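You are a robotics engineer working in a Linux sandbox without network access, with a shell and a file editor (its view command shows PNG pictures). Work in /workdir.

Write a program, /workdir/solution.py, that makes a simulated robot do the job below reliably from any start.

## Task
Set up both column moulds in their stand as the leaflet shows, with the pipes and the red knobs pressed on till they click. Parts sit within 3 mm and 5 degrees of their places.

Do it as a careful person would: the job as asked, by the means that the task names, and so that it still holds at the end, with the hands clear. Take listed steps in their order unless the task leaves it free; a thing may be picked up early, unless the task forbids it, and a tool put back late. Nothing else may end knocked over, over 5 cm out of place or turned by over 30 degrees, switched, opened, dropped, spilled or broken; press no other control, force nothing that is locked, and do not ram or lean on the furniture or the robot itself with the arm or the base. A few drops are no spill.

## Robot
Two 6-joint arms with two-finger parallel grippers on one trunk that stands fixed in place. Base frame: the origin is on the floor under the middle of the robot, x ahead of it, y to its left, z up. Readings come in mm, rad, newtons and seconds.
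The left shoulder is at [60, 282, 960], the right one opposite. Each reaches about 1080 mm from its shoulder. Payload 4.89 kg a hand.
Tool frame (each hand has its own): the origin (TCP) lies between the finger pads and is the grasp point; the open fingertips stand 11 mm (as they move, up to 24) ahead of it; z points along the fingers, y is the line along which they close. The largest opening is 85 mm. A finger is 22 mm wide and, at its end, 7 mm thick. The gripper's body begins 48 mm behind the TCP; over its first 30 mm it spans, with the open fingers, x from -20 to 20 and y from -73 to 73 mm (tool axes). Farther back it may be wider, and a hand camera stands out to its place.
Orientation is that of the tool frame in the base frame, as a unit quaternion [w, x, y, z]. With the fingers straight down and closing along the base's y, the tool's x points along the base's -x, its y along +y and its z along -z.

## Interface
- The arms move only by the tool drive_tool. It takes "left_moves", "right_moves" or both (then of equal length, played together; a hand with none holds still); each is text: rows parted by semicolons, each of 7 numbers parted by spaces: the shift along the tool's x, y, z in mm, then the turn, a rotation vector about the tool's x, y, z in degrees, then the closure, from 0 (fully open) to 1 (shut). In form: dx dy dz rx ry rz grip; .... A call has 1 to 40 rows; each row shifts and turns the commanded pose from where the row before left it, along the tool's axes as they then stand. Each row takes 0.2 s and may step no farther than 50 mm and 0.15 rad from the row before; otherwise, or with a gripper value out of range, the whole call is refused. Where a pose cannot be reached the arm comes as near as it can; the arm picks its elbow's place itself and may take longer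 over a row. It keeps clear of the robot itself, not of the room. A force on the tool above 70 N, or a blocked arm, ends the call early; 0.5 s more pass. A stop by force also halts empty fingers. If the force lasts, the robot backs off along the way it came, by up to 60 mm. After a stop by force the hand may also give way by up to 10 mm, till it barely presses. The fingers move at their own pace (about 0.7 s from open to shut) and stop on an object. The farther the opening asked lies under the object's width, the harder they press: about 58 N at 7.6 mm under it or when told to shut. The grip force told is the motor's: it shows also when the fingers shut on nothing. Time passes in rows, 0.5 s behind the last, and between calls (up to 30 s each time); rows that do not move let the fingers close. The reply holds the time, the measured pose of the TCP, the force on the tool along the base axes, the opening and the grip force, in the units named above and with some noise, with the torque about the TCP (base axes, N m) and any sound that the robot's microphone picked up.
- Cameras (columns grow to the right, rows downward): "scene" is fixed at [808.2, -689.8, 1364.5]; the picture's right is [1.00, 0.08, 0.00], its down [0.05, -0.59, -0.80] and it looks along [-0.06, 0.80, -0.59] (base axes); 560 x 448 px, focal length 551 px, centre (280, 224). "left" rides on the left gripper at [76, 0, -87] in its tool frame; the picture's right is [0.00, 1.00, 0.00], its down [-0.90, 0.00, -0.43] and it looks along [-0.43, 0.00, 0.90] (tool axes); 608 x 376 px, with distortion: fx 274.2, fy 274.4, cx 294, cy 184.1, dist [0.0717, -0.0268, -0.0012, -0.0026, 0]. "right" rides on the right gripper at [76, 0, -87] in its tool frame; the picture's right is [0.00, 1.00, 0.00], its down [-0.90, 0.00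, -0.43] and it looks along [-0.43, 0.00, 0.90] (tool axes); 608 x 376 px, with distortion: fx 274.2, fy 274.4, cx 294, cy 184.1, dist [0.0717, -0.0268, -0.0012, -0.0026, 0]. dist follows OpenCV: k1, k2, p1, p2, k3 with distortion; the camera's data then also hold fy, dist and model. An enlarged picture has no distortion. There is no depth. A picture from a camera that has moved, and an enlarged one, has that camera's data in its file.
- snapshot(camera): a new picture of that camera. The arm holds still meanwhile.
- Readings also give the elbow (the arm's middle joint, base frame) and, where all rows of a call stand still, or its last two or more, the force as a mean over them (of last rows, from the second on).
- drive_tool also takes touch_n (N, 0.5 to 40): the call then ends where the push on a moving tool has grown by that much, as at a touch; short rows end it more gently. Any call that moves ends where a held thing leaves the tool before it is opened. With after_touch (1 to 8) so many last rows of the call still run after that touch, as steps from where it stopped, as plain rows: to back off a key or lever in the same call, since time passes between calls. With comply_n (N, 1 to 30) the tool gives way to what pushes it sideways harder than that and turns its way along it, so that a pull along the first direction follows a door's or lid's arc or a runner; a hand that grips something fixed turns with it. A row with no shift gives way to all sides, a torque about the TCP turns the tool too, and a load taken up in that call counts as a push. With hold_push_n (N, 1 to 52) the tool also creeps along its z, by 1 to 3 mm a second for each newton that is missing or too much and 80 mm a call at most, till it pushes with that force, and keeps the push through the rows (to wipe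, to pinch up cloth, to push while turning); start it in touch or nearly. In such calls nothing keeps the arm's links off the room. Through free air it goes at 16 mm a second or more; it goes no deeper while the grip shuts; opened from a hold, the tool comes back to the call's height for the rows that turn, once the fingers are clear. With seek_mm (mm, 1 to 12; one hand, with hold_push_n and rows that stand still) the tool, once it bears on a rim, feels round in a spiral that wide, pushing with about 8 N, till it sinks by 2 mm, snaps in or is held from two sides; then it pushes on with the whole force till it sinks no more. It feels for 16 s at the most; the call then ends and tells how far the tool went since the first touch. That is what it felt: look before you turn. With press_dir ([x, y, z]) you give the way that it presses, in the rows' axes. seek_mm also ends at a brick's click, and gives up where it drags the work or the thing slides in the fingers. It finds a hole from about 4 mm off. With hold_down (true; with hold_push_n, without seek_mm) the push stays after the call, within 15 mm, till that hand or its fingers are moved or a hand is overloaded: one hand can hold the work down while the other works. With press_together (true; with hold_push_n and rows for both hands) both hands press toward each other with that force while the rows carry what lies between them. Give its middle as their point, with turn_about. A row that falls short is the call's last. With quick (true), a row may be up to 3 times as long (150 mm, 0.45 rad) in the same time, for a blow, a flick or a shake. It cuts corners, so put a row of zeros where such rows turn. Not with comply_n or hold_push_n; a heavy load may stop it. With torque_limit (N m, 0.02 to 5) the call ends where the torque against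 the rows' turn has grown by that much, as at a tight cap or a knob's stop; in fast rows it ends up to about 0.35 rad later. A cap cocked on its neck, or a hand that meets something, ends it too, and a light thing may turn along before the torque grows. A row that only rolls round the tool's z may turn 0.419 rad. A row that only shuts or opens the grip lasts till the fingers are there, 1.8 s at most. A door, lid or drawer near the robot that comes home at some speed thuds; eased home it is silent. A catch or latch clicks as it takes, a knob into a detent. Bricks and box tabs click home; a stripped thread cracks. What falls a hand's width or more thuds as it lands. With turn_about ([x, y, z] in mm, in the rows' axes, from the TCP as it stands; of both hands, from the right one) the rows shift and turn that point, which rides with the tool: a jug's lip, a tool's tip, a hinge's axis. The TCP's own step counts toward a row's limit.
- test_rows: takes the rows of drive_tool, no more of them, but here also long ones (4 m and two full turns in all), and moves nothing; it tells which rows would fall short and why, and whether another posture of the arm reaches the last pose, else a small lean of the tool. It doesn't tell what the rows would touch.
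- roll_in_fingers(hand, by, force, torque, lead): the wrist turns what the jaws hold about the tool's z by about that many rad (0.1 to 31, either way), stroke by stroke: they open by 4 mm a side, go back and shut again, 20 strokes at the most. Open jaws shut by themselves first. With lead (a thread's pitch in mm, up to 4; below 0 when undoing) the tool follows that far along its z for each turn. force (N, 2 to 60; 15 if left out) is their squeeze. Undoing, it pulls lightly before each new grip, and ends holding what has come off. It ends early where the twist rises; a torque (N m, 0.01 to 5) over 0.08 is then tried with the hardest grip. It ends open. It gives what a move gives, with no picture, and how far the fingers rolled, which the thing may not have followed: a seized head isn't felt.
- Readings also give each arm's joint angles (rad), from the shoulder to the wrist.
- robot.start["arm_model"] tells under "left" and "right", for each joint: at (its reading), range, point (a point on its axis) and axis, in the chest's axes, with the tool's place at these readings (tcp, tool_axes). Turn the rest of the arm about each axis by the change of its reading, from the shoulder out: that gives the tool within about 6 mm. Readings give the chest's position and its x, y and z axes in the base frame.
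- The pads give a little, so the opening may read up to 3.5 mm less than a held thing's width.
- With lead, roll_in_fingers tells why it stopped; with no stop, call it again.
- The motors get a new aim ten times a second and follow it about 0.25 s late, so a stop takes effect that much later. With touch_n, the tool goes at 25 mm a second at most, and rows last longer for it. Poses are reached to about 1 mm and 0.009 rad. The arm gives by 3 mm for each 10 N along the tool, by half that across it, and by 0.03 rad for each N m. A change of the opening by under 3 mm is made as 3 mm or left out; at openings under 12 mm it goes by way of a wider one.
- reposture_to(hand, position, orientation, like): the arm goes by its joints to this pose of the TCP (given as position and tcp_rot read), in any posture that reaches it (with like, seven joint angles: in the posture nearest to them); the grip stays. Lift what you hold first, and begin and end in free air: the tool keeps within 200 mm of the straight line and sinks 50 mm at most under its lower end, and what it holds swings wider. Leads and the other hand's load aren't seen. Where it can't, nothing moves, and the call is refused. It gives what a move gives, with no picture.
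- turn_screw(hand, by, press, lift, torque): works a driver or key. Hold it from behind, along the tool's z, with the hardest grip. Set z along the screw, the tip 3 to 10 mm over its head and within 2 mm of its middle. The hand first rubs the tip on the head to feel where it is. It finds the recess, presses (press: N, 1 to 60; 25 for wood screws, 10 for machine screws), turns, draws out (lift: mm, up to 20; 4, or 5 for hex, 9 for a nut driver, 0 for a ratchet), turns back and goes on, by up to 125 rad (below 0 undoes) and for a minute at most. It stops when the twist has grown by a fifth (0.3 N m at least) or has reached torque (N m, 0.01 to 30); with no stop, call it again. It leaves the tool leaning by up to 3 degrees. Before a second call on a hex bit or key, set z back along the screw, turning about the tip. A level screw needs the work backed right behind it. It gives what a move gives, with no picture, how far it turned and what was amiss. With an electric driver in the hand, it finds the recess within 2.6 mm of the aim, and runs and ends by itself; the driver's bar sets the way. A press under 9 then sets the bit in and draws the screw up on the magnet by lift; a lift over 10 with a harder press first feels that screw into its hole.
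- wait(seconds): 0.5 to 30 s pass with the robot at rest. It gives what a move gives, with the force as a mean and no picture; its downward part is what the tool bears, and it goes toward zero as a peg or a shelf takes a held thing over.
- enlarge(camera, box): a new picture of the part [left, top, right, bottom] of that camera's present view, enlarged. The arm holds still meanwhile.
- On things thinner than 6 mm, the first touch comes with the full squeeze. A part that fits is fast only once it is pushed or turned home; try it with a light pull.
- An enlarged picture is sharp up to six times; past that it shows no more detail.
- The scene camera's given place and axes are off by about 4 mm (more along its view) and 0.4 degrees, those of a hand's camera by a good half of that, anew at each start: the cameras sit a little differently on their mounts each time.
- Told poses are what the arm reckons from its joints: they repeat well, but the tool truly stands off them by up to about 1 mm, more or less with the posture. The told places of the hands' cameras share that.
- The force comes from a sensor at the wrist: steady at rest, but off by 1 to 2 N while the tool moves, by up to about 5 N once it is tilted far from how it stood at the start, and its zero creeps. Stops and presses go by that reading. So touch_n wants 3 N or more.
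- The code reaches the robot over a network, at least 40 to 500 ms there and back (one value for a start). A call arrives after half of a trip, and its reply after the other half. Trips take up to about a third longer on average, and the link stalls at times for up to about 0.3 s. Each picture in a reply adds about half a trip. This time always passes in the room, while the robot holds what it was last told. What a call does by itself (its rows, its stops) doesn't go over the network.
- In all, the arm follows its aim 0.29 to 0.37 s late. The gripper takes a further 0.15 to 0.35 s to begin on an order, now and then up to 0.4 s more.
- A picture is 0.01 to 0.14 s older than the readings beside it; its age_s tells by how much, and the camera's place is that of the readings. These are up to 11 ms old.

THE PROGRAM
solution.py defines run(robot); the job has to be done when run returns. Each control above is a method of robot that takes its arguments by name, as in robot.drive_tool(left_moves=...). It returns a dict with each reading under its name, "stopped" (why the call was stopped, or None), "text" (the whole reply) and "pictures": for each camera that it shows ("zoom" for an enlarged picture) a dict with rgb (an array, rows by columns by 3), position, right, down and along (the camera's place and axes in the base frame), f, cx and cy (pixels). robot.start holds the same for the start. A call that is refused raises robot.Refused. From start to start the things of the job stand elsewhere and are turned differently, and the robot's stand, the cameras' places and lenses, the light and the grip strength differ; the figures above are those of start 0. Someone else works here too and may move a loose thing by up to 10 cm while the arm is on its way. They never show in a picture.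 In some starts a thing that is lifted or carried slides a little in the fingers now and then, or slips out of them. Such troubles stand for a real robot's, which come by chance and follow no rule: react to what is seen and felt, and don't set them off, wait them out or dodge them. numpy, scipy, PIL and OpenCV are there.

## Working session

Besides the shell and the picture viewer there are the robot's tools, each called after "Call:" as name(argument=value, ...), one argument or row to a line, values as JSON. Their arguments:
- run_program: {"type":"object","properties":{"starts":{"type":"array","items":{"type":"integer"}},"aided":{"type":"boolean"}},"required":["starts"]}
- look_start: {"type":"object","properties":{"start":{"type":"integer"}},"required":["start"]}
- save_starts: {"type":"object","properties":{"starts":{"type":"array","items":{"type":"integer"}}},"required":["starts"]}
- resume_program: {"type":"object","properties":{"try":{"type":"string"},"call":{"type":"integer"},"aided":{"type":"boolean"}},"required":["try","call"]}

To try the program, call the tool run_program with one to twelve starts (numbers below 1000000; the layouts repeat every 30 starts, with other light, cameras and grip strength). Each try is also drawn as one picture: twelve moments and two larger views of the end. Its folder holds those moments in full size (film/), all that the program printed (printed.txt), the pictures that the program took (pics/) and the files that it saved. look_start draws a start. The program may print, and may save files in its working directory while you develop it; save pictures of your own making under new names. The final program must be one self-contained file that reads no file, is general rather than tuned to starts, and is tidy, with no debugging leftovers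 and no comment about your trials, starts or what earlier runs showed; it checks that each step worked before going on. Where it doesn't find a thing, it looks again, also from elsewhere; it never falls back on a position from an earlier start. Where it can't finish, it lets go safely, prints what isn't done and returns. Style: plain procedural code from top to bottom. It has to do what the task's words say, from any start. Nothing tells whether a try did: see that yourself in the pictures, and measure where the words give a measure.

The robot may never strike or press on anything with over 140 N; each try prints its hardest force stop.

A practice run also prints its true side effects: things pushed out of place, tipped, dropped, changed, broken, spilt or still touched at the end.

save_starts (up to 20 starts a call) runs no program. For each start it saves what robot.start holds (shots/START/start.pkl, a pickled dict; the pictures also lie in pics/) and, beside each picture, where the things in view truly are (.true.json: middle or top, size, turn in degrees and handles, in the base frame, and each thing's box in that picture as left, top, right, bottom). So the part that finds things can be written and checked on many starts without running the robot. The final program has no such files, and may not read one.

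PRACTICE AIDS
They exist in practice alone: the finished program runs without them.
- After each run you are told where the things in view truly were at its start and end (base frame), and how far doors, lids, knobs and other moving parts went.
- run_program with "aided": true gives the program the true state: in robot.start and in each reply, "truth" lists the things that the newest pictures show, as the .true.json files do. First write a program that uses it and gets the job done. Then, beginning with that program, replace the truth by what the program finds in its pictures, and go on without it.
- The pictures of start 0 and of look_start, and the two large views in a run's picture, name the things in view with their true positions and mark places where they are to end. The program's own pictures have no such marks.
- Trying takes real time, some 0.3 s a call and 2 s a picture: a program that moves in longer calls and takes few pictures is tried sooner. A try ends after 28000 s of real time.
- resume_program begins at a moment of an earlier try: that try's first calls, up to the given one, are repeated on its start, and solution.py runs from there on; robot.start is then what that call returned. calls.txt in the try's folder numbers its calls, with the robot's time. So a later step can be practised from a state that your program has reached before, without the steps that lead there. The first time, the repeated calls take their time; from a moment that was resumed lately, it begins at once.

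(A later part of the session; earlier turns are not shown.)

Call:
run_program(
  starts=[100,102,103,104,105,106,120,122],
  aided=true,
)

```text
start 100: the program ran to its end; ended at 817 s after 535 calls; force stops 0; side effects: none; picture: runs/030_start100/film.png
truly, at the start (base frame, mm): column stand middle [401.0, 135.0, 750.0], turned -159.0 degrees; end cup middle [330.0, 421.0, 761.0], turned -77.0 degrees; pull rod middle [420.0, -93.0, 826.0], turned 132.0 degrees; guide lid middle [337.0, -44.0, 758.0], turned 40.0 degrees; end cup middle [335.0, 320.0, 761.0], turned 2.0 degrees; pull rod middle [476.0, -200.0, 826.0], turned -92.0 degrees; guide lid middle [359.0, -168.0, 758.0], turned 85.0 degrees; column pipe middle [439.0, 468.0, 774.0], turned -127.0 degrees; pull knob middle [281.0, -152.0, 760.0], turned -113.0 degrees; column pipe middle [530.0, 328.0, 771.0], turned -58.0 degrees; pull knob middle [303.0, -193.0, 760.0], turned 88.0 degrees; column mould leaflet middle [711.0, 201.0, 873.0], turned -78.0 degrees; face cloth middle [561.0, -457.0, 760.0], its own corners [[581.0, -383.0, 745.0], [505.0, -446.0, 743.0], [539.0, -600.0, 743.0], [658.0, -396.0, 745.0]], 35% lying open; pipe board middle [392.0, 382.0, 744.0], turned -77.0 degrees; rod board middle [393.0, -144.0, 744.0], turned -92.0 degrees
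truly, at the end (base frame, mm): column stand middle [401.0, 135.0, 750.0], turned -159.0 degrees; end cup middle [450.0, 170.0, 785.0], turned -19.0 degrees; pull rod middle [420.0, -93.0, 826.0], turned 132.0 degrees; guide lid middle [337.0, -44.0, 758.0], turned 40.0 degrees; end cup middle [451.0, 153.0, 760.0], turned 0.0 degrees; pull rod middle [476.0, -200.0, 826.0], turned -92.0 degrees; guide lid middle [359.0, -168.0, 758.0], turned 85.0 degrees; column pipe middle [439.0, 468.0, 774.0], turned -127.0 degrees; pull knob middle [281.0, -152.0, 760.0], turned -113.0 degrees; column pipe middle [530.0, 328.0, 771.0], turned -58.0 degrees; pull knob middle [303.0, -193.0, 760.0], turned 88.0 degrees; face cloth middle [561.0, -457.0, 760.0], its own corners [[581.0, -383.0, 745.0], [505.0, -446.0, 743.0], [539.0, -600.0, 743.0], [658.0, -396.0, 745.0]], 35% lying open; pipe board middle [392.0, 382.0, 744.0], turned -77.0 degrees
cpu 137s rss 326 Not done: cup of mould 1, pipe of mould 1, pipe of mould 2, rod of mould 1, rod of mould 2, lid of mould 1, lid of mould 2, knob of mould 1, knob of mould 2 | carry! lose! put_down! search_table!

start 102: the program ran to its end; ended at 1175 s after 740 calls; force stops 0; side effects: none; picture: runs/030_start102/film.png
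truly, at the start (base frame, mm): column stand middle [405.0, 9.0, 750.0], turned -179.0 degrees; end cup middle [300.0, 382.0, 761.0], turned -88.0 degrees; pull rod middle [503.0, -135.0, 826.0], turned -46.0 degrees; guide lid middle [405.0, -137.0, 758.0], turned -50.0 degrees; end cup middle [287.0, 245.0, 761.0], turned -78.0 degrees; pull rod middle [478.0, -234.0, 826.0], turned -91.0 degrees; guide lid middle [372.0, -259.0, 758.0], turned 68.0 degrees; column pipe middle [395.0, 386.0, 774.0], turned -76.0 degrees; pull knob middle [312.0, -96.0, 760.0], turned -98.0 degrees; column pipe middle [442.0, 250.0, 774.0], turned -99.0 degrees; pull knob middle [305.0, -231.0, 760.0], turned 89.0 degrees; column mould leaflet middle [718.0, -13.0, 873.0], turned -103.0 degrees; face cloth middle [561.0, -507.0, 760.0], its own corners [[581.0, -433.0, 745.0], [505.0, -496.0, 743.0], [539.0, -650.0, 743.0], [658.0, -446.0, 745.0]], 35% lying open; pipe board middle [354.0, 331.0, 744.0], turned -88.0 degrees
truly, at the end (base frame, mm): column stand middle [405.0, 9.0, 750.0], turned -179.0 degrees; end cup middle [354.0, 8.0, 760.0], turned -170.0 degrees; pull rod middle [355.0, 9.0, 829.0], turned -40.0 degrees; guide lid middle [354.0, 9.0, 864.0], turned -59.0 degrees; end cup middle [457.0, 10.0, 760.0], turned -60.0 degrees; pull rod middle [458.0, 11.0, 829.0], turned -80.0 degrees; guide lid middle [458.0, 11.0, 864.0], turned 64.0 degrees; column pipe middle [457.0, 10.0, 807.0], turned -120.0 degrees; pull knob middle [355.0, 9.0, 906.0], turned -57.0 degrees; column pipe middle [354.0, 8.0, 807.0], turned 117.0 degrees; pull knob middle [458.0, 11.0, 906.0], turned 75.0 degrees; face cloth middle [561.0, -507.0, 760.0], its own corners [[581.0,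 -433.0, 745.0], [505.0, -496.0, 743.0], [539.0, -650.0, 743.0], [658.0, -446.0, 745.0]], 35% lying open; pipe board middle [354.0, 331.0, 744.0], turned -88.0 degrees
cpu 134s rss 329 Both moulds are set up. | NOROUTE carry! insert! is_seated! lose! put_down!

start 103: the program ran to its end; ended at 1307 s after 746 calls; force stops 0; side effects: none; picture: runs/030_start103/film.png
truly, at the start (base frame, mm): column stand middle [748.0, 65.0, 750.0], turned 112.0 degrees; end cup middle [641.0, 393.0, 761.0], turned -96.0 degrees; pull rod middle [748.0, -127.0, 826.0], turned -83.0 degrees; guide lid middle [646.0, -185.0, 758.0], turned -38.0 degrees; end cup middle [579.0, 317.0, 760.0], turned 108.0 degrees; pull rod middle [761.0, -230.0, 826.0], turned -83.0 degrees; guide lid middle [665.0, -287.0, 758.0], turned -135.0 degrees; column pipe middle [777.0, 413.0, 774.0], turned 83.0 degrees; pull knob middle [618.0, -112.0, 760.0], turned 132.0 degrees; column pipe middle [733.0, 330.0, 774.0], turned -11.0 degrees; pull knob middle [589.0, -252.0, 760.0], turned 97.0 degrees; rod board middle [670.0, -189.0, 744.0], turned -83.0 degrees; pipe board middle [687.0, 336.0, 744.0], turned -96.0 degrees; face cloth middle [861.0, -507.0, 760.0], its own corners [[881.0, -433.0, 745.0], [805.0, -496.0, 743.0], [839.0, -650.0, 743.0], [958.0, -446.0, 745.0]], 35% lying open; column mould leaflet middle [1010.0, 10.0, 873.0], turned -95.0 degrees
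truly, at the end (base frame, mm): column stand middle [748.0, 65.0, 750.0], turned 112.0 degrees; end cup middle [769.0, 17.0, 760.0], turned -105.0 degrees; pull rod middle [729.0, 115.0, 829.0], turned -70.0 degrees; guide lid middle [729.0, 115.0, 864.0], turned 0.0 degrees; end cup middle [729.0, 114.0, 760.0], turned -100.0 degrees; pull rod middle [770.0, 17.0, 829.0], turned -81.0 degrees; guide lid middle [770.0, 17.0, 864.0], turned -134.0 degrees; column pipe middle [729.0, 114.0, 807.0], turned 154.0 degrees; pull knob middle [729.0, 115.0, 906.0], turned -24.0 degrees; column pipe middle [769.0, 17.0, 807.0], turned 124.0 degrees; pull knob middle [770.0, 17.0, 906.0], turned 88.0 degrees
cpu 170s rss 332 Both moulds are set up. | NOROUTE pick! put_down!

start 104: the program ran to its end; ended at 1132 s after 721 calls; force stops 0; side effects: none; picture: runs/030_start104/film.png
truly, at the start (base frame, mm): column stand middle [470.0, 71.0, 750.0], turned 0.0 degrees; end cup middle [344.0, 382.0, 761.0], turned -88.0 degrees; pull rod middle [475.0, -106.0, 826.0], turned 145.0 degrees; guide lid middle [381.0, -92.0, 758.0], turned 26.0 degrees; end cup middle [302.0, 245.0, 761.0], turned 37.0 degrees; pull rod middle [462.0, -244.0, 826.0], turned -95.0 degrees; guide lid middle [383.0, -218.0, 758.0], turned 49.0 degrees; column pipe middle [431.0, 423.0, 774.0], turned -10.0 degrees; pull knob middle [269.0, -84.0, 760.0], turned -49.0 degrees; column pipe middle [459.0, 286.0, 774.0], turned 62.0 degrees; column mould leaflet middle [709.0, -22.0, 873.0], turned -88.0 degrees; face cloth middle [561.0, -507.0, 760.0], its own corners [[580.0, -434.0, 745.0], [505.0, -496.0, 743.0], [539.0, -651.0, 743.0], [657.0, -446.0, 745.0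]], 35% lying open; rod board middle [381.0, -185.0, 744.0], turned -95.0 degrees; pipe board middle [398.0, 331.0, 744.0], turned -88.0 degrees
truly, at the end (base frame, mm): column stand middle [464.0, 123.0, 750.0], turned 1.0 degrees; end cup middle [517.0, 124.0, 760.0], turned -92.0 degrees; pull rod middle [413.0, 122.0, 829.0], turned 146.0 degrees; guide lid middle [413.0, 123.0, 864.0], turned -121.0 degrees; end cup middle [412.0, 122.0, 760.0], turned -103.0 degrees; pull rod middle [518.0, 124.0, 829.0], turned -72.0 degrees; guide lid middle [517.0, 124.0, 864.0], turned 58.0 degrees; column pipe middle [412.0, 122.0, 807.0], turned 93.0 degrees; pull knob middle [413.0, 122.0, 906.0], turned 146.0 degrees; column pipe middle [517.0, 124.0, 807.0], turned 70.0 degrees; pull knob middle [518.0, 124.0, 906.0], turned 106.0 degrees; face cloth middle [561.0, -507.0, 760.0], its own corners [[580.0, -434.0, 745.0], [505.0, -496.0, 743.0], [539.0, -651.0, 743.0], [657.0, -446.0, 745.0]], 35% lying open; pipe board middle [398.0, 331.0, 744.0], turned -88.0 degrees
cpu 128s rss 492 Both moulds are set up. | calibrate! gauge! pick! put_down!

start 105: the program ran to its end; ended at 1360 s after 798 calls; force stops 0; side effects: none; picture: runs/030_start105/film.png
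truly, at the start (base frame, mm): column stand middle [428.0, 76.0, 750.0], turned 125.0 degrees; end cup middle [364.0, 397.0, 761.0], turned -104.0 degrees; pull rod middle [506.0, -137.0, 826.0], turned -10.0 degrees; guide lid middle [398.0, -196.0, 758.0], turned 45.0 degrees; end cup middle [346.0, 323.0, 761.0], turned 162.0 degrees; pull rod middle [481.0, -284.0, 826.0], turned -88.0 degrees; guide lid middle [391.0, -286.0, 758.0], turned -88.0 degrees; column pipe middle [498.0, 391.0, 774.0], turned -16.0 degrees; pull knob middle [328.0, -225.0, 760.0], turned -58.0 degrees; column pipe middle [470.0, 237.0, 774.0], turned -88.0 degrees; pull knob middle [308.0, -288.0, 760.0], turned 92.0 degrees; column mould leaflet middle [710.0, 41.0, 873.0], turned -103.0 degrees; rod board middle [394.0, -234.0, 744.0], turned -88.0 degrees; face cloth middle [561.0, -507.0, 760.0], its own corners [[580.0, -434.0, 745.0], [505.0, -496.0, 743.0], [539.0, -651.0, 743.0], [657.0, -446.0, 745.0]], 35% lying open; pipe board middle [402.0, 334.0, 744.0], turned -104.0 degrees
truly, at the end (base frame, mm): column stand middle [428.0, 76.0, 750.0], turned 125.0 degrees; end cup middle [458.0, 34.0, 760.0], turned -159.0 degrees; pull rod middle [399.0, 121.0, 829.0], turned 8.0 degrees; guide lid middle [399.0, 120.0, 864.0], turned 65.0 degrees; end cup middle [399.0, 120.0, 760.0], turned -75.0 degrees; pull rod middle [459.0, 35.0, 829.0], turned -82.0 degrees; guide lid middle [458.0, 35.0, 864.0], turned -75.0 degrees; column pipe middle [399.0, 120.0, 807.0], turned 82.0 degrees; pull knob middle [399.0, 121.0, 906.0], turned 145.0 degrees; column pipe middle [458.0, 34.0, 807.0], turned 160.0 degrees; pull knob middle [459.0, 35.0, 906.0], turned 90.0 degrees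; face cloth middle [561.0, -507.0, 760.0], its own corners [[580.0, -434.0, 745.0], [505.0, -496.0, 743.0], [539.0, -651.0, 743.0], [657.0, -446.0, 745.0]], 35% lying open; pipe board middle [402.0, 334.0, 744.0], turned -104.0 degrees
cpu 168s rss 326 Both moulds are set up. | NOROUTE carry! insert! lose! pick! put_down!

start 106: the program ran to its end; ended at 1101 s after 664 calls; force stops 0; side effects: none; picture: runs/030_start106/film.png
truly, at the start (base frame, mm): column stand middle [468.0, 80.0, 750.0], turned 25.0 degrees; end cup middle [300.0, 433.0, 761.0], turned -87.0 degrees; pull rod middle [470.0, -84.0, 826.0], turned -86.0 degrees; end cup middle [322.0, 341.0, 761.0], turned 100.0 degrees; pull rod middle [476.0, -188.0, 826.0], turned -86.0 degrees; guide lid middle [386.0, -193.0, 758.0], turned -86.0 degrees; column pipe middle [439.0, 440.0, 774.0], turned -111.0 degrees; pull knob middle [478.0, -136.0, 760.0], turned -68.0 degrees; column pipe middle [418.0, 345.0, 774.0], turned 178.0 degrees; face cloth middle [561.0, -457.0, 760.0], its own corners [[581.0, -383.0, 745.0], [505.0, -446.0, 743.0], [539.0, -600.0, 743.0], [658.0, -396.0, 745.0]], 35% lying open; column mould leaflet middle [710.0, 86.0, 873.0], turned -87.0 degrees; pipe board middle [354.0, 383.0, 744.0], turned -87.0 degrees
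truly, at the end (base frame, mm): column stand middle [468.0, 80.0, 750.0], turned 25.0 degrees; end cup middle [422.0, 58.0, 760.0], turned -74.0 degrees; pull rod middle [423.0, 59.0, 829.0], turned -87.0 degrees; guide lid middle [422.0, 59.0, 864.0], turned 149.0 degrees; end cup middle [516.0, 103.0, 760.0], turned 100.0 degrees; pull rod middle [516.0, 103.0, 829.0], turned -68.0 degrees; guide lid middle [516.0, 103.0, 864.0], turned -76.0 degrees; column pipe middle [422.0, 58.0, 807.0], turned 146.0 degrees; pull knob middle [423.0, 59.0, 906.0], turned -54.0 degrees; column pipe middle [516.0, 103.0, 807.0], turned -168.0 degrees; pull knob middle [516.0, 103.0, 906.0], turned 96.0 degrees; face cloth middle [561.0, -457.0, 760.0], its own corners [[581.0, -383.0, 745.0], [505.0, -446.0, 743.0], [539.0, -600.0, 743.0], [658.0, -396.0, 745.0]], 35% lying open; pipe board middle [354.0, 383.0, 744.0], turned -87.0 degrees
cpu 123s rss 332 Both moulds are set up. | NOREACH NOROUTE pick! put_down!

start 120: the program ran to its end; ended at 1331 s after 784 calls; force stops 0; side effects: none; picture: runs/030_start120/film.png
truly, at the start (base frame, mm): column stand middle [763.0, 99.0, 750.0], turned 98.0 degrees; end cup middle [460.0, 215.0, 761.0], turned -41.0 degrees; pull rod middle [952.0, -22.0, 826.0], turned 161.0 degrees; guide lid middle [826.0, -89.0, 758.0], turned -48.0 degrees; end cup middle [514.0, 143.0, 761.0], turned 138.0 degrees; pull rod middle [1002.0, -118.0, 826.0], turned -45.0 degrees; guide lid middle [787.0, -196.0, 758.0], turned 45.0 degrees; column pipe middle [646.0, 248.0, 774.0], turned -5.0 degrees; pull knob middle [913.0, -80.0, 760.0], turned 70.0 degrees; column pipe middle [575.0, 203.0, 774.0], turned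 13.0 degrees; pull knob middle [880.0, -240.0, 760.0], turned 135.0 degrees; pipe board middle [534.0, 220.0, 744.0], turned -41.0 degrees; column mould leaflet middle [981.0, 239.0, 873.0], turned -51.0 degrees; rod board middle [905.0, -141.0, 744.0], turned -45.0 degrees
truly, at the end (base frame, mm): column stand middle [763.0, 99.0, 750.0], turned 98.0 degrees; end cup middle [771.0, 47.0, 760.0], turned -23.0 degrees; pull rod middle [772.0, 47.0, 829.0], turned 171.0 degrees; guide lid middle [772.0, 47.0, 864.0], turned -37.0 degrees; end cup middle [757.0, 150.0, 760.0], turned -126.0 degrees; pull rod middle [757.0, 149.0, 829.0], turned -27.0 degrees; guide lid middle [757.0, 149.0, 864.0], turned 148.0 degrees; column pipe middle [771.0, 47.0, 807.0], turned 177.0 degrees; pull knob middle [757.0, 149.0, 906.0], turned 32.0 degrees; column pipe middle [757.0, 150.0, 807.0], turned 150.0 degrees; pull knob middle [772.0, 47.0, 906.0], turned 149.0 degrees
cpu 150s rss 324 Both moulds are set up. | NOROUTE pick! put_down!

start 122: the program ran to its end; ended at 1301 s after 732 calls; force stops 1, the hardest at 70 N; side effects: none; picture: runs/030_start122/film.png
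truly, at the start (base frame, mm): column stand middle [625.0, 48.0, 750.0], turned -2.0 degrees; end cup middle [550.0, 410.0, 761.0], turned -70.0 degrees; pull rod middle [644.0, -103.0, 826.0], turned 166.0 degrees; guide lid middle [565.0, -135.0, 758.0], turned -92.0 degrees; end cup middle [572.0, 327.0, 761.0], turned -58.0 degrees; pull rod middle [652.0, -242.0, 826.0], turned -92.0 degrees; guide lid middle [463.0, -118.0, 758.0], turned -151.0 degrees; column pipe middle [698.0, 431.0, 774.0], turned 176.0 degrees; pull knob middle [633.0, -342.0, 751.0], turned -113.0 degrees; column pipe middle [644.0, 377.0, 774.0], turned 17.0 degrees; pull knob middle [479.0, -237.0, 760.0], turned 88.0 degrees; rod board middle [568.0, -187.0, 744.0], turned -92.0 degrees; pipe board middle [617.0, 379.0, 744.0], turned -70.0 degrees; column mould leaflet middle [910.0, 70.0, 873.0], turned -93.0 degrees
truly, at the end (base frame, mm): column stand middle [625.0, 48.0, 750.0], turned -2.0 degrees; end cup middle [574.0, 50.0, 760.0], turned -20.0 degrees; pull rod middle [574.0, 50.0, 829.0], turned 174.0 degrees; guide lid middle [573.0, 50.0, 864.0], turned -37.0 degrees; end cup middle [677.0, 46.0, 760.0], turned -65.0 degrees; pull rod middle [678.0, 47.0, 829.0], turned -75.0 degrees; guide lid middle [677.0, 47.0, 864.0], turned -150.0 degrees; column pipe middle [677.0, 46.0, 807.0], turned -149.0 degrees; pull knob middle [574.0, 50.0, 906.0], turned -69.0 degrees; column pipe middle [574.0, 50.0, 807.0], turned 141.0 degrees; pull knob middle [678.0, 47.0, 906.0], turned 99.0 degrees
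cpu 125s rss 329 Both moulds are set up. | STOP put_down!
```

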